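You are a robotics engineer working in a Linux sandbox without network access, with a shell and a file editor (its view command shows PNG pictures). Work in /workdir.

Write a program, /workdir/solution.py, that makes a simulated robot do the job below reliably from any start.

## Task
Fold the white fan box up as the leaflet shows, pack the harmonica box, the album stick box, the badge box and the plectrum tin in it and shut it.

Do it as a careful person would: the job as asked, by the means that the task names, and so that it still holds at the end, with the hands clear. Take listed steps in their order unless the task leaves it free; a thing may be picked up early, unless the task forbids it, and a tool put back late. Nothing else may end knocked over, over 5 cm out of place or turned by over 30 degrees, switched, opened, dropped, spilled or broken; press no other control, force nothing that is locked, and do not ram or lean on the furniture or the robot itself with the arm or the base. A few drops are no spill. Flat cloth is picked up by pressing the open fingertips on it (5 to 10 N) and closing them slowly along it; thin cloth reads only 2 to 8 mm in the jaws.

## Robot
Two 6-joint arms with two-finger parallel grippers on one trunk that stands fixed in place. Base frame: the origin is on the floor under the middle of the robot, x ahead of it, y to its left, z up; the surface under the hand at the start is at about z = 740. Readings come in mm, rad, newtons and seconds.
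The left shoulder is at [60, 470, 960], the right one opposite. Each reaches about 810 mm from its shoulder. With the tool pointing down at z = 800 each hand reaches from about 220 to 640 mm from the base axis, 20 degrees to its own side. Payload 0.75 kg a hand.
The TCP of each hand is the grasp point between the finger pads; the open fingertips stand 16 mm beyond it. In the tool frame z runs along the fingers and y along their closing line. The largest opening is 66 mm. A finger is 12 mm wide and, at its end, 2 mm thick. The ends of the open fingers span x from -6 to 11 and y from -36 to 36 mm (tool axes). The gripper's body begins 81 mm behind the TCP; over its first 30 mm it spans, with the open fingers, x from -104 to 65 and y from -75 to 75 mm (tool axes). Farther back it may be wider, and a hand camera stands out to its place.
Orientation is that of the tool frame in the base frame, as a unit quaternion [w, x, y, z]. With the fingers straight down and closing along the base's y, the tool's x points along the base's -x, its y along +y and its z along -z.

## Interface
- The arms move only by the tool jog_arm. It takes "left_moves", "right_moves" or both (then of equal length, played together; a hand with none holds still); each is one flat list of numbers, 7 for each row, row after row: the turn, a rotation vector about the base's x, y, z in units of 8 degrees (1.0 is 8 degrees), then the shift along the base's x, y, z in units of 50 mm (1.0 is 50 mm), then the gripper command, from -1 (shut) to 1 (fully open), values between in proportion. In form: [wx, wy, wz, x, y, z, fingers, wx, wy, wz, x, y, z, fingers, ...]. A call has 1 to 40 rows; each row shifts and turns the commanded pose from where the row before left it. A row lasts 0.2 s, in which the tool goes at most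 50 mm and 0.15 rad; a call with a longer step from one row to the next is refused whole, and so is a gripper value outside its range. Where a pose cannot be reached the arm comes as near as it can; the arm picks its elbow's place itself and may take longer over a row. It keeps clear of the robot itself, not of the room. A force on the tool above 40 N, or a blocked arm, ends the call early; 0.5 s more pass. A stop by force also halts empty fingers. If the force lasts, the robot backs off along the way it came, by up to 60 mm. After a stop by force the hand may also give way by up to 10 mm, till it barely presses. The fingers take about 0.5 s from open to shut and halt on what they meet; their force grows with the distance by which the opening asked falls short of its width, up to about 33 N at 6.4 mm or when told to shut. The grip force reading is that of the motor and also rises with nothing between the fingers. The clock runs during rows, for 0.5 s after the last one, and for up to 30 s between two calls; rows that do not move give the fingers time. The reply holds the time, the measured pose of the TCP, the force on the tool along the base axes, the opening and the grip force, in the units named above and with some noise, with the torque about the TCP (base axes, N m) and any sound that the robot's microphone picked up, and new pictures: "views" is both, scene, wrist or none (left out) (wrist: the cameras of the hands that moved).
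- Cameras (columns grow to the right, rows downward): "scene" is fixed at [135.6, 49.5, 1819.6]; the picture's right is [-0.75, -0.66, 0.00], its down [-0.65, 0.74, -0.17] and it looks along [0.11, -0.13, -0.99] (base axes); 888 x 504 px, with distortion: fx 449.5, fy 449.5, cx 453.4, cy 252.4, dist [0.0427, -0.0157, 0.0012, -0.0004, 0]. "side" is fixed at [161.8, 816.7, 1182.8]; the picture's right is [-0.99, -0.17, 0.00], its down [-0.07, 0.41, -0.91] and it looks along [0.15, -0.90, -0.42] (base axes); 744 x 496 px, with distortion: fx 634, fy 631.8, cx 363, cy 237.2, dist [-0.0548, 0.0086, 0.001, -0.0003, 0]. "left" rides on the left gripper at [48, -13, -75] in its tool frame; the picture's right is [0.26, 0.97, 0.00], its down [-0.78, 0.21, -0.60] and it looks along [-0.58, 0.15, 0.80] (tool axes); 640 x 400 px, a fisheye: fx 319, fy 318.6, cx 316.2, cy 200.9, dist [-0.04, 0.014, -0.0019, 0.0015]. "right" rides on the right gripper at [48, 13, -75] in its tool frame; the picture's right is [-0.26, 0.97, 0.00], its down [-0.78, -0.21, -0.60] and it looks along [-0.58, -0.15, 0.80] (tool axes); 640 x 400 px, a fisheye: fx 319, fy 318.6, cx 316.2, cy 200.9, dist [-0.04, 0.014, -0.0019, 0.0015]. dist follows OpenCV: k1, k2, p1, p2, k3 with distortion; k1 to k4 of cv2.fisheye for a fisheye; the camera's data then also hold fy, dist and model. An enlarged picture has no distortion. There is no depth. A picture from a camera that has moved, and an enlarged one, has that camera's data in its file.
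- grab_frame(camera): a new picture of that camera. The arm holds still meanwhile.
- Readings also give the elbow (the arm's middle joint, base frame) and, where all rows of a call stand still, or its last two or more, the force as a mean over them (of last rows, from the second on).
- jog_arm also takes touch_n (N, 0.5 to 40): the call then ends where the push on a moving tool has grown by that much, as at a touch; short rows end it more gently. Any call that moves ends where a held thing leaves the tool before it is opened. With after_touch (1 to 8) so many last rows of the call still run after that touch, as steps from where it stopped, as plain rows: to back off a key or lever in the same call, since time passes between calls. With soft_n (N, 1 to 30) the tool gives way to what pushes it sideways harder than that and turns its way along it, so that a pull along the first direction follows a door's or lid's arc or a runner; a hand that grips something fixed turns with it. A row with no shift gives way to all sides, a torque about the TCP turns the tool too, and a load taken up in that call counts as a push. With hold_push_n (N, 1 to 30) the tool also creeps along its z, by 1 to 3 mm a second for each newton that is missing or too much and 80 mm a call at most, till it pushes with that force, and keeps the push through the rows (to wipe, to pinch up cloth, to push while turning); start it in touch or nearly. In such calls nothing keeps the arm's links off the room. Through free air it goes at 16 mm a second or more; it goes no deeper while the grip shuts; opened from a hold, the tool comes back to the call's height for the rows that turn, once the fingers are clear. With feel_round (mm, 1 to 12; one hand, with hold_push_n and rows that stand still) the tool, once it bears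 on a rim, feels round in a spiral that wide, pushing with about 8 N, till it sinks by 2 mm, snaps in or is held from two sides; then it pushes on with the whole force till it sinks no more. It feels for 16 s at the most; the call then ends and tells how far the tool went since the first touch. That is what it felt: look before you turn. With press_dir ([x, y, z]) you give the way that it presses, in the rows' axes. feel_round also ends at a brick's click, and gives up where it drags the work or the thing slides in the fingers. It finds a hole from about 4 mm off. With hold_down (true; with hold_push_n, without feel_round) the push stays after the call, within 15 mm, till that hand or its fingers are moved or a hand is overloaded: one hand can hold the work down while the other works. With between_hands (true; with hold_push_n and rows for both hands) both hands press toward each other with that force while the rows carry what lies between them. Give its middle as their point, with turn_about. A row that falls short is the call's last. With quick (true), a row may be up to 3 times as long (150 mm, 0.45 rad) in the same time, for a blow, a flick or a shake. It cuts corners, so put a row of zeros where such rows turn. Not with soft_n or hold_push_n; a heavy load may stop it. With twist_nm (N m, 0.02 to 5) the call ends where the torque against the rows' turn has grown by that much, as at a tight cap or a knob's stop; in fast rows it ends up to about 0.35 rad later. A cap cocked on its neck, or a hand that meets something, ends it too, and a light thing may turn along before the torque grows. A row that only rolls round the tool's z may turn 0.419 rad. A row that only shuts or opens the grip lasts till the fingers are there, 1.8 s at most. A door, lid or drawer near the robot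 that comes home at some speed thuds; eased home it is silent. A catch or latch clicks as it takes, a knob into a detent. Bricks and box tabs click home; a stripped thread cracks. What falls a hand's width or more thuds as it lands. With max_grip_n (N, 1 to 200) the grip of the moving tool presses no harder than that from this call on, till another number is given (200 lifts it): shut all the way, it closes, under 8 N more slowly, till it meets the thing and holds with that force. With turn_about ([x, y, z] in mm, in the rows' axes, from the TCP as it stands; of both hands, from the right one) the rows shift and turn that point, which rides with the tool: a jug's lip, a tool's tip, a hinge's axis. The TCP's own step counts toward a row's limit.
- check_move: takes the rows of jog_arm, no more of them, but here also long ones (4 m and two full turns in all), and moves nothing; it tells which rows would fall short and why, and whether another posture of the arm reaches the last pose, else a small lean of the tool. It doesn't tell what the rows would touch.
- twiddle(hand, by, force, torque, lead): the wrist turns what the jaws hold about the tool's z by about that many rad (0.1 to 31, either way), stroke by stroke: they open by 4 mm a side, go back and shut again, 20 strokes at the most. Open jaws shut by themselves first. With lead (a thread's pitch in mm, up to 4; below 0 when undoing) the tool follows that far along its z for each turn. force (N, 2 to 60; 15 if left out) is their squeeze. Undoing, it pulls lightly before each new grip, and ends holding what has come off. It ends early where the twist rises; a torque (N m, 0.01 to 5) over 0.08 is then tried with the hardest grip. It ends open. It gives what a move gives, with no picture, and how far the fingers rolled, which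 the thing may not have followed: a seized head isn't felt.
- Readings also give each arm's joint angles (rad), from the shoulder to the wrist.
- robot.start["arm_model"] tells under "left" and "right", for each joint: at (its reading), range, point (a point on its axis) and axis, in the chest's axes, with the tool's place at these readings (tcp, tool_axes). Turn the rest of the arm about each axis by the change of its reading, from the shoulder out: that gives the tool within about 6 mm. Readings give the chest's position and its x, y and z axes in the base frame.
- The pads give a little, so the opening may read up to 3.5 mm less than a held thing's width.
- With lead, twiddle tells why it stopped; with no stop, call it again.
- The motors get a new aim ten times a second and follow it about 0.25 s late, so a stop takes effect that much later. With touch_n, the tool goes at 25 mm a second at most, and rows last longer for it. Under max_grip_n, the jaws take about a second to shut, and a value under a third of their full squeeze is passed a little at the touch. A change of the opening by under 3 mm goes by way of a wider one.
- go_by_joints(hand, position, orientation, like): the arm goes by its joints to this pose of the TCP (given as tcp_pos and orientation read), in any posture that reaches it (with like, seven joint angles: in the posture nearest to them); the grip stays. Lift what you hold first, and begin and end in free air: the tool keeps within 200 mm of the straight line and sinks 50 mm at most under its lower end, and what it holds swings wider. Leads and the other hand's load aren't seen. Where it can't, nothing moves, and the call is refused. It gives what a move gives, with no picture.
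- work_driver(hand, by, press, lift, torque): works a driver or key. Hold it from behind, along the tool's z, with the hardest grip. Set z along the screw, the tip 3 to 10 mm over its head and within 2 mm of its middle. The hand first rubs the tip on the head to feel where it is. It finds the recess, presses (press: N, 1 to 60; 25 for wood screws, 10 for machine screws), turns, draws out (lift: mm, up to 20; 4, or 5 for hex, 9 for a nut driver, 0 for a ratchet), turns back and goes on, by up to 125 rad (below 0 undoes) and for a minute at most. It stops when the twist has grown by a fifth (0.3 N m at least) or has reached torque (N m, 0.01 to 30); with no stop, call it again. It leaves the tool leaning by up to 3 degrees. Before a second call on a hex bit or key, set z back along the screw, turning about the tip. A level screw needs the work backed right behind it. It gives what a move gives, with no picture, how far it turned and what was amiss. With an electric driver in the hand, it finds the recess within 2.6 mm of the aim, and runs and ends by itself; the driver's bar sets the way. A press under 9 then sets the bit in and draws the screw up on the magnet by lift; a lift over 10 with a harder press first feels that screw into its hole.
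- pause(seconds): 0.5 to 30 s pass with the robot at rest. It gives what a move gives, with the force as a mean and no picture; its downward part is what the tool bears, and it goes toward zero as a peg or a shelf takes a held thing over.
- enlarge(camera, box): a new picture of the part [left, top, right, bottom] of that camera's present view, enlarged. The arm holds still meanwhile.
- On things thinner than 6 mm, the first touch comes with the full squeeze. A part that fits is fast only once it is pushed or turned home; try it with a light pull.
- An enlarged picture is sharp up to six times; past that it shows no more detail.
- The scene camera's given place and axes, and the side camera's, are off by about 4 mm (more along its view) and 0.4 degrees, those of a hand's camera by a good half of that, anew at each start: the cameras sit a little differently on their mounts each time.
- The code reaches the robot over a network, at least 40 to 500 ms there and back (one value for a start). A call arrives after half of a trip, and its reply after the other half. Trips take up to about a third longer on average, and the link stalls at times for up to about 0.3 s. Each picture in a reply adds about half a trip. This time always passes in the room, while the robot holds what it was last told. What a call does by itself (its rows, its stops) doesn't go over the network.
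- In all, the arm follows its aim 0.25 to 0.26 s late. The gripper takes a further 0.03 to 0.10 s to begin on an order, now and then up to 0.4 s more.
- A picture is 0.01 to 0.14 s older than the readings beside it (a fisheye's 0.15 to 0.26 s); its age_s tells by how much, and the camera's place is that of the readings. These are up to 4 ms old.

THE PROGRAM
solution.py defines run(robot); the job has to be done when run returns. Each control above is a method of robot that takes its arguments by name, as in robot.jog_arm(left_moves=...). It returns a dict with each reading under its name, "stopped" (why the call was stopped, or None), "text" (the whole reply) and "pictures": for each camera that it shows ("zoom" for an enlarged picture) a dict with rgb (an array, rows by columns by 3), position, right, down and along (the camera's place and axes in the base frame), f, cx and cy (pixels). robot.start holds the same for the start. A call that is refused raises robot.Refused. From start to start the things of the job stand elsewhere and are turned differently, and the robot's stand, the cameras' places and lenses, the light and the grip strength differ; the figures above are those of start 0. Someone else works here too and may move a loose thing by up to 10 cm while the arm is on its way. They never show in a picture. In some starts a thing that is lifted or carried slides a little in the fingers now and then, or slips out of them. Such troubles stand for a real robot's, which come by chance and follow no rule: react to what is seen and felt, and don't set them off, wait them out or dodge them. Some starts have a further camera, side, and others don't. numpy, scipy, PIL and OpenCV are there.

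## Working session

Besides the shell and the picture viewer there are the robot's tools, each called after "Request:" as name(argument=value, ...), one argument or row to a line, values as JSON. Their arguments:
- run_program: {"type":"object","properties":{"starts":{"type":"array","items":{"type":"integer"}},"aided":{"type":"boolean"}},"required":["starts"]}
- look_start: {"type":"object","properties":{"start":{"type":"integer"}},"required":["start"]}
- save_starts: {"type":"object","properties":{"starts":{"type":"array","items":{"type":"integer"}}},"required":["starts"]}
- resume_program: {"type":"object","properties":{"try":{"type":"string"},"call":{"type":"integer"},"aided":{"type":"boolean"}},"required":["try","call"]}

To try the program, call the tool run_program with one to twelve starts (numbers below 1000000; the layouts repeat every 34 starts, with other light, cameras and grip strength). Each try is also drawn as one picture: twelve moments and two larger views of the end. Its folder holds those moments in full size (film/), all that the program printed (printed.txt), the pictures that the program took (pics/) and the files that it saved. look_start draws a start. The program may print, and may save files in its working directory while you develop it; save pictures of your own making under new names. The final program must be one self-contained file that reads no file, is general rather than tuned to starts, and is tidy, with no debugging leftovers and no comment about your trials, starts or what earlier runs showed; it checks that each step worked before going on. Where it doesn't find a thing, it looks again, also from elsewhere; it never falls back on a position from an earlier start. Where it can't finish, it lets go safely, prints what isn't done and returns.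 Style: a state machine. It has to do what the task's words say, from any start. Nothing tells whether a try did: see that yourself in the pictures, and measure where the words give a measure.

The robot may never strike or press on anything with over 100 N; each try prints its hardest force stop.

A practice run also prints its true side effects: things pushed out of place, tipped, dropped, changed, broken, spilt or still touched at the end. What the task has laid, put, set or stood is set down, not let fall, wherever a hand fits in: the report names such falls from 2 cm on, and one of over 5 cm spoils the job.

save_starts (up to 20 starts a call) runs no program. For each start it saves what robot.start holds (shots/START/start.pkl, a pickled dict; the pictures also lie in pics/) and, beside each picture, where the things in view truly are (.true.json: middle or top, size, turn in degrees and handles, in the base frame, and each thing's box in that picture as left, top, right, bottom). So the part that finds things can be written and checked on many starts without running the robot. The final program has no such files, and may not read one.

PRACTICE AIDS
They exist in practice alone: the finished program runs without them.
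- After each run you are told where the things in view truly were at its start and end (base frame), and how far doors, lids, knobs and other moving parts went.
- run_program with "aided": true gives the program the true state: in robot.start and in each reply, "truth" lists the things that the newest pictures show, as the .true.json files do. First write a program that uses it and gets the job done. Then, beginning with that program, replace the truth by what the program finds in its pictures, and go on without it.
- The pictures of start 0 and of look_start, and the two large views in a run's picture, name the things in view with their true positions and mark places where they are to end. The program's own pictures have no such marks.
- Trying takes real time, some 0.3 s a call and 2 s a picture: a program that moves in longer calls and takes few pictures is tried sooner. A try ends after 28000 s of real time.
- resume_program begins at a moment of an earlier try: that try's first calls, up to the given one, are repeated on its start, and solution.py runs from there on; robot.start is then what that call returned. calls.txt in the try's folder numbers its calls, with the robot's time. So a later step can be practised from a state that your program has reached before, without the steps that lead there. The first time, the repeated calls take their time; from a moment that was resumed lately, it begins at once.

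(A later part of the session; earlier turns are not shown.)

```bash
cd /workdir; head -330 src/d.py
```

```text
# ---------------------------------------------------------------- picking and placing

@dataclass
class Berth:
    """Which hand lays a thing where in the box, how that hand is tilted, and the room that the thing may take."""
    hand: str
    spot: tuple
    azimuth: float
    tilt: float
    zone: tuple     # least X, least Y, most X, most Y


BERTHS = {HARMONICA: Berth("left", (4, 45), 0, 25, (-81, 22, 81, 70)),
          ALBUM: Berth("right", (-4, -13), 90, 0, (-27, -54, 20, 30)),
          BADGES: Berth("right", (-52, -9), 0, 0, (-81, -54, -18, 30)),
          TIN: Berth("left", (46, -12), -48, 35, (10, -54, 81, 30))}
INSIDE = (-90, -66, 90, 72)
CARRY_HEIGHT = {"left": 135, "right": 85}


def gripper_balls(opening):
    """The gripper as balls (x, y, z from the fingertips, radius)."""
    fingers = [(x * (4 + back / 9), s * (opening / 2 + 1 + back / 4), -back, 1.5 + back / 4)
               for back in (2, 9, 18, 30, 48, 72) for x in (-1, 1) for s in (-1, 1)]
    return np.array(fingers + [(48, 0, -85, 22), (0, 55, -112, 25), (0, -55, -112, 25), (0, 0, -112, 30), (-80, 0, -145, 35)])


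class Packer(Folder):
    """Finds the four things, picks them up and sets them down."""

    def __init__(self, robot):
        super().__init__(robot)
        self.lying = {}             # thing: its pose when last seen
        self.board = None           # the middle of the board's far edge
        self.carrying = None        # (hand, thing, the fingertips' pose in the thing's frame)

    def spot(self, thing, around):
        """A thing's pose from an enlarged view from above, or None. One that has fallen may lie on its side."""
        view, fits = self.rig.scene_view(with_margin(around, 95)), []
        for lying in [thing] if thing.round else [thing, thing.toppled()]:
            rough = search_thing(view, lying, vec(*around[:2], BOARD_TOP), (90, 90))
            if rough is not None:
                pose, count, share = fit_thing([view], lying, rough, (10, 10, 1, 2, 2, 10))
                if count >= 15 and share > 0.4:
                    fits.append((share + 0.2 * (lying.size[2] < lying.size[1]), lying.size, pose))
        if not fits:
            return None
        _, thing.size, self.lying[thing] = max(fits, key=lambda f: f[0])
        return self.lying[thing]

    def find(self, thing):
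        """Look for a thing where it last was, then all over the table, then again with both hands out of the way."""
        middle = self.board(vec(40 - BOARD_DEPTH / 2, 0, 0))
        self.retire(BERTHS[thing].hand)
        pose = self.spot(thing, self.lying[thing].p) if thing in self.lying else None
        for hands in ([], HANDS):
            if pose is None:
                self.retire(*hands)
                view = self.rig.scene_view()
                rough = search_thing(view, thing, middle, (240, 580)) or search_thing(view, thing.toppled(), middle, (240, 580))
                pose = rough and self.spot(thing, rough.p)
        if pose is None:
            raise Fault(f"the {thing.name} is not to be seen")
        return pose

    def sight(self, thing, views, near):
        """A thing's pose from close views, or None. It may lie aslant over the board's edge."""
        for rough in (search_thing(views[-1], thing, near.p - Z * thing.size[2] / 2, (130, 130)), near):
            if rough is not None:
                level = fit_thing(views, thing, rough, (10, 10, 6, 0.3, 0.3, 10))
                slanted = max((fit_thing(views, thing, rough.nudged(vec(0, 0, 0, *lean, 0)), (10, 10, 4, 10, 10, 10))
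                               for lean in ((0, 0), (20, 0), (-20, 0), (0, 15), (0, -15))), key=lambda f: f[1])
                aslant = slanted[0].R[2, 2] < np.cos(np.radians(7)) and slanted[1] >= level[1] + 6 * (len(views) == 1)
                pose, count, share = fit_thing(views[-1:], thing, (slanted if aslant else level)[0],
                                               (3, 3, 1, 0.5, 0.5, 3), (4, 2, 2))
                if count >= 20 and share > 0.65:
                    return pose
        return None

    def obstacles(self, apart_from):
        """Points on the card and the other things that a hand has to keep off."""
        points = [frame(PANELS[name].points) for name, frame in self.box.frames().items()]
        points += [other.footprint(pose) + Z * z * other.size[2] for other, pose in self.lying.items()
                   if other is not apart_from for z in (0, 0.5)]
        leaflet = [(10 + 0.55 * (z + 9), y, z) for z in range(0, 260, 20) for y in range(-290, 200, 20)]
        points = np.vstack([*points, self.board(leaflet)])
        return points[points[:, 2] > BOARD_TOP + 6]

    def trouble(self, hand, pose, opening, obstacles):
        """How awkward, close to obstacles or close to the robot's stand a pose of the hand is."""
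        balls = gripper_balls(opening)
        near = obstacles[np.linalg.norm(obstacles - pose.p, axis=1) < 230]
        gap = (np.linalg.norm(pose(balls[:, :3])[:, None] - near, axis=2) - balls[:, 3:]).min(initial=50)
        stand = max(0, self.crowding(hand, pose) + 4) if pose.p[0] < 300 else 0
        return self.arms[hand].cost(pose) + max(0, 9 - gap) / 3 + max(0, 1 - gap) + stand

    def choose_grip(self, thing, pose):
        """The best way to take a thing: its pose, turned to suit, the fingertips' pose in that frame, the opening."""
        berth, (length, width, height) = BERTHS[thing], thing.size
        obstacles, options = self.obstacles(thing), []
        for spin in range(0, 360, 20 if thing.round else 90 if length == width else 180):
            turned = pose.nudged(vec(0, 0, 0, 0, 0, spin))
            for tilt in (berth.tilt, berth.tilt + 12, berth.tilt - 12):
                for shift in (0, -12, 12) if length > width else (0,):
                    grip = Pose(vec(shift + 7 * np.tan(np.radians(tilt)), 0, 6 + 5.5 * abs(cos_sin(tilt)[1]) - height / 2),
                                tool(0, tilt))
                    for spare in (22, 12):
                        opening = min(OPEN, width + spare)
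                        options.append((self.trouble(berth.hand, turned @ grip, opening, obstacles) + abs(shift) / 8
                                        + abs(tilt - berth.tilt) / 4 + (22 - spare) / 10, turned, grip, opening))
        return min(options, key=lambda option: option[0])[1:]

    def pick(self, thing):
        """Look at a thing from two sides with the hand's camera, take it and lift it."""
        hand, width = BERTHS[thing].hand, thing.size[1]
        arm, pose = self.arms[hand], self.find(thing)
        for _ in range(3):
            pose, grip, opening = self.choose_grip(thing, pose)
            over = pose @ grip
            aside = 55 * over.R[:, 1] * np.sign(over.R[:, 1] @ (arm.chain.points[1] - over.p))
            back, middle = over.R[:, 2] / over.R[2, 2], over.p + 18 * over.R[:, 0] * [1, 1, 0]
            self.rig.go(hand, *self.approach(hand, Aim(middle + aside + 105 * back, over.R, OPEN), 135), rest=1, settle=True)
            views = [self.rig.hand_view(hand)]
            self.rig.go(hand, Aim(middle + 80 * back, speed=25), rest=1, settle=True)
            views.append(self.rig.hand_view(hand))
            seen = self.sight(thing, views, pose)
            if seen is not None and norm(seen.p - pose.p) < 30:
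                break
            pose = seen or self.sight(thing, views[1:], pose) or self.find(thing)
        else:
            raise Fault(f"the {thing.name} does not stay where it was seen")
        self.lying[thing] = seen
        pose, grip, opening = self.choose_grip(thing, seen)
        over = pose @ grip
        self.rig.go(hand, Aim(over.p + 65 * Z, over.R, opening, swing=True), Aim(over(-28 * Z), speed=20), rest=1, settle=True)
        self.rig.go(hand, Aim(over.p, speed=8))
        if norm(arm.error) > 7:
            raise Fault(f"the fingers do not get round the {thing.name}")
        self.rig.go(hand, *[Aim(opening=width + d) for d in (8, 3, -3, -9)], rest=2)
        if abs(arm.opening - width + 1.5) > 3.5:
            self.rig.go(hand, Aim(opening=opening), rest=1)
            raise Fault(f"the {thing.name} is not squarely between the fingers")
        self.carrying = hand, thing, pose.inverse() @ arm.pose
        del self.lying[thing]
        self.rig.go(hand, Aim(over(-15 * Z), speed=10), loaded=True)

    def check_load(self):
        """See how the carried thing lies in the fingers now."""
        hand, thing, grip = self.carrying
        arm = self.arms[hand]
        if arm.opening < thing.size[1] - 6:
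            raise Fault(f"the {thing.name} has slipped out")
        pose, count, share = fit_thing([self.rig.hand_view(hand)], thing, arm.pose @ grip.inverse(),
                                       (8, 1, 5, 2, 15, 2), (14, 8, 4, 2, 1.5))
        if count >= 20 and share > 0.6:
            self.carrying = hand, thing, pose.inverse() @ arm.pose

    def hand_pose_for(self, place):
        """The pose that sets the carried thing level at place, or as nearly level as the arm allows."""
        hand, thing, grip = self.carrying
        usual = tool(0, BERTHS[thing].tilt)
        for share in (1, 0.6, 0.3, 0):
            R = rot(share * rotvec(grip.R @ usual.T)) @ usual
            slant = R @ grip.R.T
            rise = abs(slant[2]) @ thing.size / 2 - thing.size[2] / 2
            pose = place @ Pose(slant @ grip.p + rise * Z, R)
            if self.arms[hand].cost(pose) < 10:
                break
        return pose

    def carry(self, place):
        """Bring the thing to hang over a pose."""
        hand, pose = self.carrying[0], self.hand_pose_for(place)
        self.rig.go(hand, *self.approach(hand, Aim(pose.p + 58 * Z, pose.R, speed=20), CARRY_HEIGHT[hand]),
                    rest=1, settle=True, loaded=True)

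    def put(self, place, sink=0.0):
        """Set the thing down from there; the surface may be lower than the pose has it by sink."""
        hand, thing, _ = self.carrying
        self.check_load()
        pose = self.hand_pose_for(place)
        self.rig.go(hand, Aim(pose.p + 55 * Z, pose.R, speed=10), Aim(pose.p + 14 * Z, speed=14), settle=True, loaded=True)
        self.rig.go(hand, Aim(pose.p - (1.5 + sink) * Z, speed=5), rest=1)
        if self.arms[hand].pose.p[2] - pose.p[2] > 8:
            raise Fault(f"the {thing.name} does not come down where it should")
        self.let_go()
        self.lying[thing] = place

    def let_go(self):
        hand, thing, _ = self.carrying
        arm, width = self.arms[hand], thing.size[1]
        p = vec(*arm.aim.p[:2], arm.pose.p[2])
        self.carrying = None
        self.rig.go(hand, Aim(p, opening=width - 2), Aim(opening=width + 3), Aim(opening=width + 7), Aim(),
                    Aim(p + 25 * Z, speed=8), Aim(p + 75 * Z, speed=20), rest=1)

    def room_round_card(self, stands):
        """A function that gives points' distance from all that the card and the fingers sweep at these stands."""
        step, corner = 3.0, self.board(vec(-BOARD_DEPTH / 2, 0, 0))[:2] - (400, 700)
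        free = np.ones((270, 470), np.uint8)
        shapes = [panel.outline for panel in PANELS.values()] + [mirrored([(165, 180), (165, 235)])]
        tongues = [mirrored([(30, -215), (30, -170)]), mirrored([(35, 290), (35, 360)])]
        poses = [self.box.pose, *stands]
        sweeps = [(shape, a, b) for shape in shapes for a, b in zip(poses, poses[1:])]
        for shape, a, b in sweeps + [(shape, stands[-1], stands[-1]) for shape in tongues]:
            points = np.vstack([pose(np.insert(np.array(shape, float), 2, 0, 1))[:, :2] for pose in (a, b)])
            cv2.fillConvexPoly(free, cv2.convexHull(((points - corner)[:, ::-1] / step).round().astype(np.int32)), 0)
        distance = cv2.distanceTransform(free, cv2.DIST_L2, 5) * step
        return lambda points: float(sample(distance, (points[:, :2] - corner)[:, ::-1] / step).min())

    def choose_parking(self, thing, room):
        """A free, flat place for the carried thing, on the board if there is one, else on the table beside it."""
        hand, _, grip = self.carrying
        side = 1 if hand == "left" else -1
        others = [other.footprint(pose)[:, :2] for other, pose in self.lying.items()]
        options = []
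        for x, y, azimuth in product(range(-305, -20, 10), range(170, 520, 10), range(0, 360, 45)):
            on_board = Pose(vec(x, side * y, thing.size[2] / 2), turn(Z, azimuth))
            rim = thing.footprint(on_board)
            inside = min(400 - abs(rim[:, 1]).max(), -rim[:, 0].max(), BOARD_DEPTH + rim[:, 0].min())
            beside = min(abs(rim[:, 1]).min() - 405, -90 - rim[:, 0].max(), BOARD_DEPTH - 15 + rim[:, 0].min())
            if max(inside, beside) > 4:
                rim = self.board(rim)
                gap = min((np.linalg.norm(rim[:, None, :2] - other, axis=2).min() for other in others), default=99)
                if min(room(rim) - 8, gap - 18) > 0:
                    options.append((3 * (inside <= 4) + max(0, 35 - room(rim)) / 10 + max(0, 40 - gap) / 10
                                    + max(0, 12 - max(inside, beside)) / 8
                                    + norm(rim.mean(0) - self.arms[hand].pose.p) / 200, self.board @ on_board))
        obstacles = self.obstacles(thing)
        options = [(cost + self.trouble(hand, place @ grip, thing.size[1] + 16, obstacles), place)
                   for cost, place in sorted(options, key=lambda option: option[0])[:400]]
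        cost, place = min(options, key=lambda option: option[0], default=(np.inf, None))
        if cost > 25:
            raise Fault(f"there is no room to lay the {thing.name} aside")
        return place

    def park(self, room):
        place = self.choose_parking(self.carrying[1], room)
        self.carry(place)
        self.put(place, sink=2 if abs(self.board.inverse()(place.p)[1]) < 400 else 10)

    def share_within(self, thing, zone):
        """How much of a thing's rim lies in a zone of the box."""
        rim = self.box.pose.inverse()(thing.footprint(self.lying[thing]))[:, :2]
        return ((rim > zone[:2]) & (rim < zone[2:])).all(1).mean()

    def stow(self, thing):
        """Take a thing to its berth, following the box if that has been moved meanwhile."""
        berth = BERTHS[thing]
        self.pick(thing)
        for _ in range(3):
            before = self.box.pose
            place = before @ Pose(vec(*berth.spot, CARD + thing.size[2] / 2), turn(Z, berth.azimuth))
            self.carry(place)
            self.look()
            if not self.is_off(before, 6, 3):
                return self.put(place)
            if self.is_off(before, 25, 8):
                break
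        raise Fault("the box does not stay where it was seen")


# ---------------------------------------------------------------- the job

CALIBRATION_POSES = {
    "left": [((-10, 170, 140), tool(0, 0)), ((-20, 90, 100), turn(X, -30) @ tool(0, 5)), ((0, 60, 110), tool(-45, 25)),
             ((30, 70, 90), tool(-90, 30)), ((-80, 150, 100), tool(-115, 15)), ((20, 220, 110), tool(-90, -10)),
             ((0, 190, 140), tool(-150, 5))],
    "right": [((-20, -90, 130), tool(0, 0)), ((-50, -130, 100), turn(X, 20) @ tool(-20, 10)), ((30, -130, 110), tool(60, 0)),
              ((60, -60, 90), tool(90, 22)), ((-80, -70, 100), tool(115, 15)), ((-20, -130, 110), tool(90, -15)),
              ((0, -60, 140), tool(150, 5))]}
SIDES = (1, -1)
TRAY = {"front": 90, "top": 90, "inner": 90, **{(name, s): 90 for name in ("side", "front ear") for s in SIDES}}
SPRUNG = {"front": 52, "top": 45, "inner": 25, **{(name, s): angle for name, angle in (("side", 67), ("front ear", 78)) for s in SIDES}}
SHUT = {"back": 87, "lid": 90, "flap": 90}
AJAR = {"back": 48, "lid": 45, "flap": 55}
FOLDS = ("sides", "front_ears", "back_ears", "front", "roll", "lock", "tuck", "wings", "back")
TRIES = {"roll": 7, "pack": 10, "clear": 8, "shut": 5}


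def undone(state):
    return {"shut": "the box is packed but not shut", "pack": "the box is folded but not fully packed, and not shut"}.get(
        state, f"the box is not fully folded (stopped at '{state}'), not packed and not shut")


class Job(Packer):
    """The state machine. Each state does one step, checks it and names the next."""

    def __init__(self, robot):
        super().__init__(robot)
        self.stands = {}            # where the box frame is to lie for each step
        self.next_fold = "sides"    # where to go on once the things are out of the way
        self.faults = Counter()

    def run(self, state="survey"):
        visits = Counter()
        while state:
            visits[state] += 1
            try:
                state = getattr(self, state)()
                go_on = visits[state] < 20
            except Fault as fault:
                print(f"{state}: {fault}")
                self.faults[state] += 1
                go_on = self.recover() and self.faults[state] < TRIES.get(state, 4)
                if go_on and state in FOLDS:
                    self.next_fold, state = state, "clear"
            if not go_on:
                self.recover()
                print(f"Not done: {undone(state)}.")
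                return
        print("The box is folded, packed and shut.")

    def recover(self):
        """Set down what is carried, let go of the card and bring both hands to rest."""
        for _ in range(3):
            try:
                if self.carrying:
                    self.put_back()
                for hand, arm in self.arms.items():
                    if hand not in self.resting:
                        self.rig.go(hand, Aim(arm.pose.p, arm.pose.R, force=ZERO),
                                    Aim(opening=min(OPEN, max(arm.aim.opening, arm.opening + 14))), Aim(),
                                    Aim(arm.pose(-25 * Z), speed=10))
                    self.resting.discard(hand)
                    self.retire(hand, height=170)
                return True
            except Fault as fault:
```

```bash
cd /workdir; tail -n +331 src/d.py; cat src/dev.py
```

```text
                print(f"while letting go: {fault}")
        return False

    def put_back(self):
        hand, thing, _ = self.carrying
        arm = self.arms[hand]
        self.rig.go(hand, Aim(), rest=2)
        if arm.opening < thing.size[1] - 6:
            self.carrying = None
        else:
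            self.park(self.room_for_work())

    def keep_hold(self, hold, stand, loosely=False):
        """Have this hand, and it alone, on the card, and the card at a stand."""
        goal = self.stands[stand]
        self.retire(OTHER[hold.hand])
        if self.holder != hold.hand:
            self.retire(hold.hand)
            self.look()
            if not self.can_hold(hold, self.box.pose):
                self.hold(FLOOR_BY_RIGHT if hold.hand == "left" else LID_BY_LEFT)
                self.bring(goal)
                self.retire(*HANDS)
                self.look()
            self.hold(hold)
        if not loosely or self.is_off(goal, 12, 4):
            self.bring(goal, vec(0, 205, 0) if hold is LID_BY_RIGHT else ZERO)

    def take_tray(self, z=20):
        """Have the front wall in the right hand, and the tray at its stand."""
        self.grip_front(z)
        self.look()
        if self.is_off(self.stands["tray"], 25, 7):
            self.bring(self.stands["tray"])

    def place_tray(self):
        """Have the tray at its stand, and both hands away from it."""
        if self.is_off(self.stands["tray"], 28, 8):
            self.take_tray(z=32)
            self.free_front()
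            self.retire("right")
            self.look()

    def fix(self, angles):
        """These creases are where they will stay."""
        self.box = self.box.folded(angles)
        self.locked |= set(angles)

    def confirm(self, angles, short=0, **more):
        """Look whether these panels are folded; those that are not count as flat again."""
        self.look({**angles, **more})
        flat = [name for name, angle in angles.items() if not self.is_folded(name, angle, short)]
        if flat:
            self.box = self.box.folded(dict.fromkeys([*flat, *more], 0))
            raise Fault(f"still flat: {flat}")

    def still_flat(self, name, order=SIDES):
        return [s for s in order if not self.box.angles.get((name, s))]

    def survey(self):
        for hand in HANDS:
            self.rig.anchor(hand, REST[hand])
            self.resting.add(hand)
        self.rig.scene_fix = Pose(ZERO, np.eye(3))
        blank = search_box(self.rig.scene_view(), Box(Pose(SITE + 30 * X, np.eye(3))), 260, range(-30, 31, 3))
        self.box, _ = calibrate(self.rig, blank, self.rig.scene_view(with_margin(blank.corners(), 45)), [])
        self.look()
        return "calibrate"

    def calibrate(self):
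        """The arms' readings are some degrees off; the flat blank, seen from many sides, tells by how much."""
        views = []
        for hand in HANDS:
            self.resting.discard(hand)
            for p, R in CALIBRATION_POSES[hand]:
                self.rig.go(hand, Aim(SITE + p, R, OPEN, swing=True, speed=40), rest=2)
                views.append(self.rig.hand_view(hand))
            self.retire(hand, height=160)
        before = self.box.pose.p
        self.look()
        if norm(self.box.pose.p - before) > 2:
            raise Fault("the blank was moved meanwhile")
        box, share = calibrate(self.rig, self.box, self.view, views)
        if share < 0.55:
            raise Fault("the views of the blank do not agree")
        self.box = box
        for hand in HANDS:
            self.rig.anchor(hand, REST[hand])
        self.board = box.pose @ Pose(vec(board_far_edge(self.rig.scene_view(), box), 59, 0), np.eye(3))
        return "plan"

    def plan(self):
        """Choose where the card is to lie for each fold: a fingertip needs board beside the edge that it lifts."""
        far, (x, y, _) = self.board.p[0], self.box.pose.p
        x, y = np.clip(x, SITE[0] - 10, SITE[0]), np.clip(y, SITE[1] - 8, SITE[1] + 10)

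        def stand(x):
            # the far wing has to stay short of the leaflet behind the board
            return Pose(vec(x, y, BOARD_TOP), turn(Z, np.clip((x + 120 - far) / 3.6, 0, 7)))

        def near_stand(hand, edge, R, stand):
            aim = self.at(vec(*edge, 0) - 10 * X, poker(X, R), OPEN, X)
            aim = self.box.pose.inverse() @ Pose(aim.p, aim.R)
            least = x + 5 + self.crowding(hand, stand(x) @ aim)
            return stand(max(least, x - 10, far - BOARD_DEPTH + 15 - edge[0]))

        self.stands = {
            ("side", 1): stand(min(x, far - 163)),
            ("side", -1): near_stand("right", (-139.4, -42), tool(90, 17), stand),
            "ears": stand(min(x, max(far - 120, x - 12))),
            ("wing", 1): stand(min(x, far - 152)),
            ("wing", -1): near_stand("left", (-127, 205), tool(-90, 17), lambda x: Pose(vec(x, y, BOARD_TOP), np.eye(3))),
            "tray": Pose(vec(x - 5, y + 5, BOARD_TOP), np.eye(3))}
        for name, hold in ((("side", -1), FLOOR_BY_LEFT), (("wing", -1), LID_BY_RIGHT)):
            for _ in range(10):
                if not self.can_hold(hold, self.stands[name].nudged(vec(0, 0, -5, 0, 0, 0))):
                    self.stands[name].p[1] += 6 if hold.hand == "left" else -6
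        return "clear"

    def in_turn(self, name):
        """The two sides, the one whose stand is nearer first."""
        return sorted(SIDES, key=lambda s: norm(self.stands[name, s].p - self.box.pose.p))

    def room_for_work(self):
        stands = [self.stands[name, s] for name in ("side", "wing") for s in self.in_turn("side")]
        return self.room_round_card(stands + [self.stands["tray"]])

    def clear(self):
        """Lay aside the things that are in the way of the card or of the fingers that fold it."""
        if self.next_fold in ("roll", "lock"):
            self.tray_stands()
        else:
            self.look()
        room = self.room_for_work()
        for thing in THINGS:
            self.find(thing)
        for thing in THINGS:
            if room(thing.footprint(self.lying[thing])) < 5:
                self.pick(thing)
                self.park(room)
                if room(thing.footprint(self.find(thing))) < 3:
                    raise Fault(f"the {thing.name} is still in the way")
        return self.next_fold

    def sides(self):
        for s in self.still_flat("side", self.in_turn("side")):
            self.keep_hold(FLOOR_BY_LEFT, ("side", s))
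            self.fold_side(s)
            self.retire("right")
            self.confirm({("side", s): 64}, short=25)
        return "front_ears"

    def front_ears(self):
        return self.ears("front ear", "right", -1, "back_ears")

    def back_ears(self):
        return self.ears("back ear", "left", 1, "front")

    def ears(self, name, hand, end, then):
        self.keep_hold(FLOOR_BY_LEFT if hand == "right" else FLOOR_BY_RIGHT, "ears")
        for s in self.still_flat(name):
            self.fold_ear(hand, s, end)
        self.retire(hand)
        self.confirm({(name, s): 62 for s in SIDES})
        return then

    def front(self):
        self.keep_hold(FLOOR_BY_LEFT_NARROW, "ears")
        self.fold_front()
        self.retire("right")
        self.confirm({"front": 35}, top=38)
        return "roll"

    def tray_stands(self):
        self.retire(*HANDS)
        self.look(TRAY, SPRUNG)
        return self.box.angles["front"] > 70 and self.box.angles["inner"] > 65

    def roll(self):
        if self.box.angles.get("inner") and self.tray_stands():
            return "lock"
        self.keep_hold(FLOOR_BY_LEFT_NARROW, "ears", loosely=True)
        self.box, self.rig.clicks = self.box.folded(SPRUNG), 0
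        self.roll_front()
        if not self.tray_stands():
            raise Fault("the front wall has sprung open again")
        return "lock"

    def lock(self):
        if not self.tray_stands():
            return "roll"
        self.press_front()
        if self.rig.clicks < 2:
            self.grip_front()
            self.seat_tabs()
            self.free_front()
            self.press_front()
        if self.rig.clicks < 2:
            raise Fault("the tabs have not clicked into their slots")
        self.fix(TRAY)
        return "tuck"

    def tuck(self):
        self.retire("left")
        self.look()
        self.take_tray()
        for s in SIDES:
            if ("back ear", s) not in self.locked:
                self.tuck_back_ear(s)
                self.fix({("back ear", s): 90})
        self.free_front()
        return "wings"

    def wings(self):
        for s in self.still_flat("wing", self.in_turn("wing")):
            self.keep_hold(LID_BY_RIGHT, ("wing", s))
            self.fold_wing(s)
            self.retire("left")
            self.confirm({("wing", s): 86}, short=55)
            self.fix({("wing", s): 88})
        self.keep_hold(LID_BY_RIGHT, "tray")
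        return "back"

    def back(self):
        self.retire(*HANDS)
        self.look()
        self.take_tray()
        if not self.box.angles.get("back"):
            self.raise_by_wing()
            self.box = self.box.folded({"back": 12})
        self.fold_back_and_flap()
        self.free_front()
        self.retire(*HANDS)
        self.look({"back": 15, "flap": 48}, {"back": 15, "flap": 0})
        if self.box.angles["flap"] < 30:
            raise Fault("the flap is not folded")
        return "pack"

    def pack(self):
        """Stow one thing, first any that lies in the way of the others. When that keeps failing, inside is enough."""
        self.retire(*HANDS)
        self.look()
        self.place_tray()
        for thing in THINGS:
            self.find(thing)
        astray = [thing for thing in THINGS
                  if self.share_within(thing, BERTHS[thing].zone if self.faults["pack"] < 6 else INSIDE) < 1]
        if not astray:
            return "shut"
        thing = min(astray, key=lambda thing: self.share_within(thing, (-110, -90, 110, 310)) == 0)
        self.stow(thing)
        self.find(thing)
        if self.share_within(thing, BERTHS[thing].zone) < 1:
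            raise Fault(f"the {thing.name} does not lie where it should")
        return "pack"

    def lid_is_down(self):
        self.retire(*HANDS)
        self.look(SHUT, AJAR, {"back": 15, "lid": 1})
        inside = self.view.project(self.box.pose([(x, y, 20) for x in range(-80, 81, 4) for y in range(-55, 60, 4)]))
        showing = sum(sample(self.view.maps(thing.colour)[0], inside).mean() for thing in (HARMONICA, ALBUM, BADGES))
        return showing < 0.05 and self.box.angles["back"] > 72 and self.box.angles["lid"] > 68

    def shut(self):
        if not self.lid_is_down():
            self.place_tray()
            self.shut_lid()
            if not self.lid_is_down():
                raise Fault("the lid has sprung open again")
        if self.press_lid() > 58 or not self.lid_is_down():
            raise Fault("the lid does not go down flush")
        return None


def run(robot):
    Job(robot).run()


# ======== development only
import pickle, sys, base64, time, os, copyreg
np.set_printoptions(precision=1, suppress=True, linewidth=200)
LOG = open('log.txt', 'w')
def log(*a): print(*a, file=LOG, flush=True)
def short(k): return ''.join(w[0] for w in k.replace('white fan box ', '').split())
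def mine(k): return k if isinstance(k, str) else ''.join(w[0] for w in k[0].split()) + '+-'[k[1] < 0]
class Spy:
    def __init__(s, robot, n=0):
        s.r = robot; s.n = n; s.start = robot.start; s.Refused = robot.Refused; s.truth = {}; s.t = 0
    def __getattr__(s, name):
        def f(**kw):
            try: r = getattr(s.r, name)(**kw)
            except s.Refused as e: log('REFUSED', name, e); raise
            s.n += 1; s.t = r.get('time_s', s.t); s.grip = {h: r.get(h + '_grasp_force') for h in HANDS}
            if r.get('truth') and r.get('pictures'): s.truth = {t['name']: t for t in r['truth']}; s.all.update(s.truth)
            if r['stopped'] or 'out of reach' in r['text']: log('  STOP', r['stopped'], [l for l in r['text'].splitlines() if 'reach' in l])
            for l in r['text'].splitlines():
                if 'heard' in l: log('  ', l)
            return r
        return f
    all = {}
    def state(s):
        b = s.truth.get('white fan box')
        return (f"{b['centre']} {b['yaw']} t{b.get('tilt')} " if b else '') + ' '.join(f"{short(k)}={t['now']:.0f}" for k, t in s.truth.items() if abs(t.get('now', 0)) >= 1)
def caller(skip=('go', 'move', 'dev_move', '<listcomp>')):
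    f = sys._getframe(2)
    while f.f_code.co_name in skip: f = f.f_back
    return f.f_code.co_name, f.f_lineno
_move = Rig.move
def dev_move(self, rest=0, settle=False, loaded=False, **ways):
    name, line = caller()
    parts = [ways]
    if name in SPLIT and not settle:
        k = SPLIT[name]; parts = [{h: w[i:i + k] or [Aim()] for h, w in ways.items()} for i in range(0, max(map(len, ways.values())), k)]
    for i, part in enumerate(parts):
        try: _move(self, rest if i == len(parts) - 1 else 0, settle, loaded, **part)
        finally:
            for h in part:
                a = self.arms[h]; B = JOB.box.pose if JOB.box else Pose(ZERO, np.eye(3))
                log(f'[{self.robot.n}] {self.robot.t:.0f}s {name}:{line} {h[0]}', B.inverse()(a.pose.p), 'err', a.error @ B.R, 'F', a.force, 'w', a.opening, 'g', self.robot.grip.get(h))
        if name in SPLIT or name in TRACE:
            self.robot.grab_frame(camera='scene'); log('      true', self.robot.state())
            if name in SHOTS: shot(self, SHOTS[name])
def shot(rig, spec):
    cam, p, r = spec; c = SIDE if cam == 'side' else rig.scene
    if c is None: return
    uv = View(c, camera_pose(c), None).project(JOB.box.pose(vec(*p)) + r * np.vstack([np.eye(3), -np.eye(3)])); box = np.clip([uv.min(0), uv.max(0)], 0, c['rgb'].shape[1::-1]).astype(int)
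    if (box[1] - box[0]).min() > 16: rig.robot.enlarge(camera=cam, box=box.ravel().tolist())
Rig.move = dev_move
_fit_box = fit_box; FITS = []
def fit_box(*a, **k):
    r = _fit_box(*a, **k); FITS.append(f'{r[1]}/{r[2]:.2f}'); return r
_look = Bench.look
def look(self, *expected):
    FITS.clear(); t = time.process_time()
    try: _look(self, *expected)
    finally:
        b = self.box; log(f'[{self.rig.robot.n}] look', b.pose.p[:2], f'{np.degrees(rotvec(b.pose.R)[2]):.1f}', ' '.join(f'{mine(k)}={v:.0f}' for k, v in b.angles.items() if v and k not in self.locked), *FITS, f'cpu {time.process_time() - t:.1f}'); log('      true', self.rig.robot.state())
        if self.view is not None and DRAW:
            im = self.view.picture['rgb'].copy()
            for u in self.view.project(b.edges(self.view.pose.p)[0][0]): cv2.circle(im, tuple(np.round(u * 16).astype(int).tolist()), 14, (255, 0, 0), -1, cv2.LINE_AA, 4)
            cv2.imwrite(f'look{self.rig.robot.n:04d}.jpg', im[:, :, ::-1])
Bench.look = look
_ws = white_share
def white_share(view, box, angles):
    r = _ws(view, box, angles); log('   white share', angles, round(float(r), 2)); return r
def said(cls, name):
    old = getattr(cls, name)
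    def f(self, thing, *a, **k):
        r = old(self, thing, *a, **k); t = self.rig.robot.all.get(thing.name, {})
        log(f'   {name} {thing.name} {thing.size[2]}', *(('None',) if r is None else (r.p, f'yaw {np.degrees(np.arctan2(r.R[1, 0], r.R[0, 0])):.0f} tilt', np.degrees(r.R[:2, 2]))), '| true', t.get('centre'), t.get('yaw'), t.get('tilt')); return r
    setattr(cls, name, f)
said(Packer, 'find'); said(Packer, 'sight'); said(Packer, 'choose_parking')
_cl = Packer.check_load
def check_load(self):
    g = self.carrying[2]; _cl(self); d = self.carrying[2] @ g.inverse(); log('   load', d.p, np.degrees(rotvec(d.R)))
Packer.check_load = check_load
class Stop(Exception): pass
class P(pickle.Pickler):
    def persistent_id(s, o):
        if isinstance(o, Spy): return 'robot'
        if isinstance(o, View): return 'none'
        if isinstance(o, Thing): return o.name
        if isinstance(o, np.ndarray) and o.size > 100000: return 'img %d %d' % o.shape[:2]
        if isinstance(o, type) and globals().get(o.__name__) is o and o.__name__ in ('Pose', 'Aim', 'Arm', 'Chain', 'Rig', 'Box', 'Job'): return 'cls ' + o.__name__
class U(pickle.Unpickler):
    def persistent_load(s, k):
        if k.startswith('img'): return np.zeros((*map(int, k.split()[1:]), 3), np.uint8)
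        if k.startswith('cls'): return globals()[k[4:]]
        return {'robot': s.spy, 'none': None, **{t.name: t for t in THINGS}}[k]
def staged(name):
    old = getattr(Job, name)
    def f(self):
        n = self.rig.robot.n
        with open(f'state_{n:04d}_{name}.pkl', 'wb') as o: P(o).dump((name, n, self, SIDE))
        log(f'=== {name} [{n}] {self.rig.robot.t:.0f}s')
        if name == UNTIL: raise Stop
        try: return old(self)
        except Fault as e:
            log('FAULT', e); self.nf = getattr(self, 'nf', 0) + 1
            if self.nf > MAXF: print('fault', name, e); self.rig.robot.grab_frame(camera='scene'); log('      true', self.rig.robot.state()); raise Stop
            raise
    setattr(Job, name, f)
for _n in STATES: staged(_n)
def run(robot):
    global JOB, SIDE
    import io, zlib
    spy = Spy(robot)
    if RESUME:
        u = U(io.BytesIO(zlib.decompress(base64.b64decode(RESUME[min(RESUME, key=lambda t: abs(t - robot.start['time_s']))])))); u.spy = spy; state, spy.n, JOB, SIDE = u.load(); JOB.nf = 0
        for k, v in Job.__new__(Job).__dict__.items(): JOB.__dict__.setdefault(k, v)
    else: JOB = Job(spy); state = 'survey'; SIDE = robot.start['pictures'].get('side')
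    try: HOOK(JOB) if 'HOOK' in globals() else JOB.run(state)
    except Stop: pass
    log('END', spy.n, spy.t, spy.state())
```

```bash
cd /workdir; cat tools/lg.sh; for s in 36 45 67; do echo "#### $s"; grep -n -B6 -A4 'REFUSED' runs/073_start$s/log.txt | cut -c1-220 | head -48; done
```

```text
#!/bin/bash
# lg.sh run_start from-regex nlines
sed -n "/$2/,\$p" /workdir/runs/$1/log.txt | sed 's/ [rl]be=[0-9-]*//g; s/ g [0-9]\.[0-9]$//; s/  */ /g; s/ t0//; s/\.0,/,/g; s/, 750.0\]/]/' | awk '/^ true/{printf " |%s\n",substr($0,6);p=0;next}{if(p)print "";printf "%s",$0;p=1}END{print ""}' | cut -c1-${4:-200} | head -$3
#### 36
175-[166] 317s clamp_side:1059 l [-95.8  28.8   8.9] err [-4.1  0.8  0.8] F [-3.5  3.3 14.9] w 14.3 g 0.1
176-[167] look [399.8 -85.4] 0.8 s-=85 s+=83 fe+=88 fe-=84 be+=48 be-=55 front=91 top=70 inner=8 128/0.68 146/0.70 cpu 0.4
177-      true [401.0, -85.0, 751.0] 2.0 t0 wt=70 iw=6 ls=88 fw=90 lbe=51 rfe=99 lfe=90 rs=85
178-[168] 319s roll_front:1081 l [-91.   21.4   9. ] err [-3.7  0.6  0.9] F [-3.5  3.4 15.5] w 14.2 g 0.1
179-[168] 319s roll_front:1081 r [ 10.7 -55.1  25.4] err [4.7 0.4 2.4] F [ 1.  -2.3  5.4] w 36.6 g 1.8
180-  STOP stopped in row 4 (right hand): the held thing left the tool; the commanded pose is now the measured one []
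181:REFUSED go_by_joints it found no way there; nothing moved
182-[169] 321s roll_front:1085 r [ 10.7 -55.1  25.4] err [4.7 3.4 9.4] F [ 1.  -2.3  5.4] w 36.6 g 0.7
183-FAULT go_by_joints was refused: it found no way there; nothing moved
184-[170] 323s recover:1579 l [-85.9  26.9  49.1] err [-0.4 -8.6 20.1] F [ 0.2 -2.2 -2.5] w 28.8 g 0.1
185-[171] 325s retire:881 l [-83.9  25.3 190.6] err [  1.6 -10.2  20.6] F [-0.7  0.  -1.9] w 28.8 g 0.1
--
210-[192] 370s clamp_side:1059 l [-94.7  27.8   8.8] err [-3.  -0.2  0.7] F [-4.3  7.9 16.2] w 15.1 g 0.1
211-[193] look [404. -85.] 3.2 s-=79 s+=84 fe+=88 fe-=89 be+=47 be-=40 front=84 top=70 inner=8 151/0.79 133/0.77 cpu 0.3
212-      true [402.0, -85.0, 752.0] 3.0 t1 wt=55 iw=28 ls=88 fw=86 lbe=50 rfe=91 lfe=89 rs=82
213-[194] 374s roll_front:1081 l [-93.6  21.1   8.4] err [-2.5 -0.3  0.3] F [-2.3  3.  13.8] w 15.1 g 0.0
214-[194] 374s roll_front:1081 r [  9.7 -54.8  23. ] err [3.7 0.7 0. ] F [-0.1 -4.6  2.8] w 37.6 g 3.4
215-  STOP stopped in row 3 (right hand): the held thing left the tool; the commanded pose is now the measured one []
216:REFUSED go_by_joints it found no way there; nothing moved
217-[195] 375s roll_front:1085 r [  9.7 -54.8  23. ] err [3.7 3.7 7. ] F [-0.1 -4.6  2.8] w 37.6 g 0.8
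218-FAULT go_by_joints was refused: it found no way there; nothing moved
219-[196] 377s recover:1579 l [-86.9  23.7  51. ] err [  0.8 -11.4  22. ] F [ 2.6 -4.2 -2.7] w 28.9 g 0.1
220-[197] 379s retire:881 l [-87.5  24.9 191. ] err [  0.2 -10.2  21. ] F [-1.3  1.  -1.8] w 28.9 g 0.1
#### 45
174-[170] 357s clamp_side:1059 l [-96.7  27.8   9.5] err [-5.  -0.2  1.5] F [-3.6  5.3 14. ] w 14.8 g 0.1
175-[171] look [384.8 -90.6] 2.1 s+=88 s-=89 fe+=88 fe-=88 be+=47 be-=62 front=89 top=67 inner=7 227/0.85 227/0.85 cpu 0.3
176-      true [388.0, -88.0, 750.0] 3.0 t0 wt=68 iw=4 ls=88 fw=90 lbe=52 rfe=90 lfe=90 rs=88
177-[172] 360s roll_front:1081 l [-93.8  21.8   9.6] err [-4.7 -0.5  1.5] F [-4.5  4.2 13.9] w 14.9 g 0.0
178-[172] 360s roll_front:1081 r [ 10.4 -55.8  26.5] err [ 4.4 -0.3  3.5] F [-1.3 -1.1  4.6] w 37.8 g 1.0
179-  STOP stopped in row 4 (right hand): the held thing left the tool; the commanded pose is now the measured one []
180:REFUSED go_by_joints it found no way there; nothing moved
181-[173] 361s roll_front:1085 r [ 10.4 -55.8  26.5] err [ 4.4  2.7 10.5] F [-1.3 -1.1  4.6] w 37.8 g 0.5
182-FAULT go_by_joints was refused: it found no way there; nothing moved
183-[174] 364s recover:1579 l [-89.8  25.1  51.4] err [ -1.7 -10.8  21.7] F [ 3.3 -3.4 -1.5] w 29.3 g 0.1
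184-[175] 366s retire:881 l [-89.5  25.3 191.9] err [ -1.4 -10.6  21.9] F [-0.4  0.  -2.5] w 29.3 g 0.1
#### 67
152-[149] 293s clamp_side:1059 l [-96.   27.8   9.5] err [-4.3 -0.2  1.4] F [-5.3  5.6 15.4] w 15.6 g 0.1
153-[150] look [405.6 -93. ] 0.7 s-=87 s+=86 fe+=88 fe-=88 be+=49 be-=40 front=89 top=65 inner=5 208/0.89 208/0.89 cpu 0.4
154-      true [398.0, -91.0, 750.0] 1.0 t0 wt=68 iw=4 ls=86 fw=89 lbe=55 rfe=93 lfe=93 rs=86
155-[151] 296s roll_front:1081 l [-94.2  21.7   9.4] err [-4.  -0.3  1.3] F [-5.2  3.9 15. ] w 15.2 g 0.0
156-[151] 296s roll_front:1081 r [ 10.5 -54.   26.6] err [4.5 1.5 3.6] F [ 0.1 -1.9  6.3] w 36.2 g 2.0
157-  STOP stopped in row 4 (right hand): the held thing left the tool; the commanded pose is now the measured one []
158:REFUSED go_by_joints it found no way there; nothing moved
159-[152] 297s roll_front:1085 r [ 10.5 -54.   26.6] err [ 4.5  4.5 10.6] F [ 0.1 -1.9  6.3] w 36.2 g 2.0
160-FAULT go_by_joints was refused: it found no way there; nothing moved
161-[153] 300s recover:1579 l [-91.2  24.   51.6] err [ -2.2 -11.8  22.1] F [ 2.4 -4.4 -2.3] w 29.9 g 0.0
162-[154] 302s retire:881 l [-90.3  25.3 192.9] err [ -1.4 -10.5  22.9] F [ 0.2 -0.3 -1.3] w 29.9 g 0.1
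--
187-[175] 349s clamp_side:1059 l [-95.3  28.3   9.2] err [-3.6  0.3  1.1] F [-5.4  7.9 17.1] w 15.1 g 0.1
188-[176] look [404.4 -89. ] 2.5 s-=89 s+=83 fe+=88 fe-=88 be+=49 be-=35 front=85 top=69 inner=8 193/0.82 192/0.82 cpu 0.3
189-      true [397.0, -87.0, 750.0] 3.0 t0 wt=57 iw=27 ls=89 fw=85 lbe=50 rfe=90 lfe=89 rs=82
190-[177] 352s roll_front:1081 l [-92.7  25.7   9.2] err [-3.1  0.   1.2] F [-2.9  5.6 15. ] w 14.8 g 0.1
191-[177] 352s roll_front:1081 r [  5.8 -54.2  22.2] err [-0.2  1.3 -0.8] F [-1.7 -1.4  2.5] w 37.3 g 1.0
192-  STOP stopped in row 4 (right hand): the held thing left the tool; the commanded pose is now the measured one []
193:REFUSED go_by_joints it found no way there; nothing moved
194-[178] 353s roll_front:1085 r [  5.8 -54.2  22.2] err [-0.2  4.3  6.2] F [-1.7 -1.4  2.5] w 37.3 g 1.7
195-FAULT go_by_joints was refused: it found no way there; nothing moved
196-[179] 356s recover:1579 l [-88.2  29.5  51.3] err [ -1.  -10.1  22.1] F [ 2.  -4.5 -2.1] w 29.7 g 0.2
197-[180] 358s retire:881 l [-87.   28.6 192.5] err [  0.2 -11.   22.5] F [-0.7  0.1 -1.5] w 29.7 g 0.0
--
222-[201] 411s clamp_side:1059 l [-96.1  28.5   9.2] err [-4.4  0.5  1.1] F [-4.7  6.  16.7] w 15.0 g 0.0
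223-[202] look [401.6 -86.9] 4.1 s-=88 s+=82 fe+=88 fe-=88 be+=49 be-=34 front=84 top=69 inner=8 189/0.84 189/0.84 cpu 0.3
224-      true [394.0, -85.0, 750.0] 4.0 t0 iw=28 wt=55 ls=88 fw=84 lbe=50 rfe=88 lfe=89 rs=82
225-[203] 414s roll_front:1081 l [-93.   25.4   9.2] err [-4.1  0.4  1.1] F [-3.1  4.5 14.6] w 14.6 g 0.0
226-[203] 414s roll_front:1081 r [  6.6 -54.5  23.1] err [0.6 1.  0.1] F [-2.3 -1.   4.3] w 37.2 g 1.0
227-  STOP stopped in row 3 (right hand): the held thing left the tool; the commanded pose is now the measured one []
228:REFUSED go_by_joints it found no way there; nothing moved
229-[204] 415s roll_front:1085 r [  6.6 -54.5  23.1] err [0.6 4.  7.1] F [-2.3 -1.   4.3] w 37.2 g 1.1
230-FAULT go_by_joints was refused: it found no way there; nothing moved
231-[205] 418s recover:1579 l [-89.5  29.3  50.8] err [ -2.1 -10.2  21.7] F [ 2.7 -3.9 -0.7] w 29.8 g 0.1
232-[206] 420s retire:881 l [-89.7  28.9 191.7] err [ -2.3 -10.6  21.7] F [ 0.1  1.3 -1.7] w 29.8 g 0.0
```

```bash
cd /workdir; for d in runs/073_*; do echo "## $d"; grep -A2 'STOP' $d/log.txt | grep -E 'STOP|REFUSED|^\[' | cut -c1-130 | awk '/STOP/{printf "\n%s", substr($0,8,45); next} {printf " | %s", substr($0,1,32)}'; echo; done; head -5 runs/073_start36/calls.txt; grep -n '^ *169' runs/073_start36/calls.txt | cut -c1-300
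```

```text
## runs/073_start34

## runs/073_start36

stopped in row 14 (left hand): the held thing | [163] 305s clamp_side:1059 l [93 | [164] 309s unclamp_side:1063 l [
stopped in row 4 (right hand): the held thing | REFUSED go_by_joints it found no | [169] 321s roll_front:1085 r [ 1
stopped in row 3 (right hand): the held thing | REFUSED go_by_joints it found no | [195] 375s roll_front:1085 r [  
## runs/073_start37

stopped in row 3 (right hand): the held thing
stopped (right hand): the held thing left the | [172] 358s roll_front:1085 r [   | [173] 361s pinch_foot:1115 r [  
## runs/073_start38

stopped in row 13 (left hand): the held thing | [146] 306s clamp_side:1059 l [93 | [147] 310s unclamp_side:1063 l [
## runs/073_start41

None ["left hand out of reach, approached as  | [236] 478s pick:1392 l [-172.1  
None ["left hand out of reach, approached as  | [237] 479s pick:1393 l [-171.1  
None ["left hand out of reach, approached as  | [253] 500s pick:1392 l [-173.3  
None ["left hand out of reach, approached as  | [269] 522s pick:1392 l [-171.5  
None ["left hand out of reach, approached as  | [285] 543s pick:1392 l [-172.   
None ["left hand out of reach, approached as  | [301] 564s pick:1392 l [-172.   
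None ["left hand out of reach, approached as  | [317] 586s pick:1392 l [-169.8  
None ["left hand out of reach, approached as  | [318] 586s pick:1393 l [-170.7  
None ["left hand out of reach, approached as  | [334] 608s pick:1392 l [-170.4  
None ["left hand out of reach, approached as  | [350] 629s pick:1392 l [-171.4  
None ["left hand out of reach, approached as  | [366] 650s pick:1392 l [-172.6  
## runs/073_start43

## runs/073_start45

stopped in row 4 (right hand): the held thing | REFUSED go_by_joints it found no | [173] 361s roll_front:1085 r [ 1
## runs/073_start48

## runs/073_start49

stopped in row 19 (right hand): the held thin | [306] 764s seat_tabs:1123 r [ -2 | [307] 768s free_front:1144 r [  
## runs/073_start50

## runs/073_start60

stopped in row 4 (right hand): the held thing | [141] 285s roll_front:1085 r [   | [142] 288s pinch_foot:1115 r [  
## runs/073_start67

stopped in row 4 (right hand): the held thing | REFUSED go_by_joints it found no | [152] 297s roll_front:1085 r [ 1
stopped in row 4 (right hand): the held thing | REFUSED go_by_joints it found no | [178] 353s roll_front:1085 r [  
stopped in row 3 (right hand): the held thing | REFUSED go_by_joints it found no | [204] 415s roll_front:1085 r [  
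1 2.5 s go_by_joints
2 4.7 s go_by_joints
3 4.8 s grab_frame
4 5.2 s enlarge
5 5.6 s enlarge
169:169 320.6 s jog_arm
```

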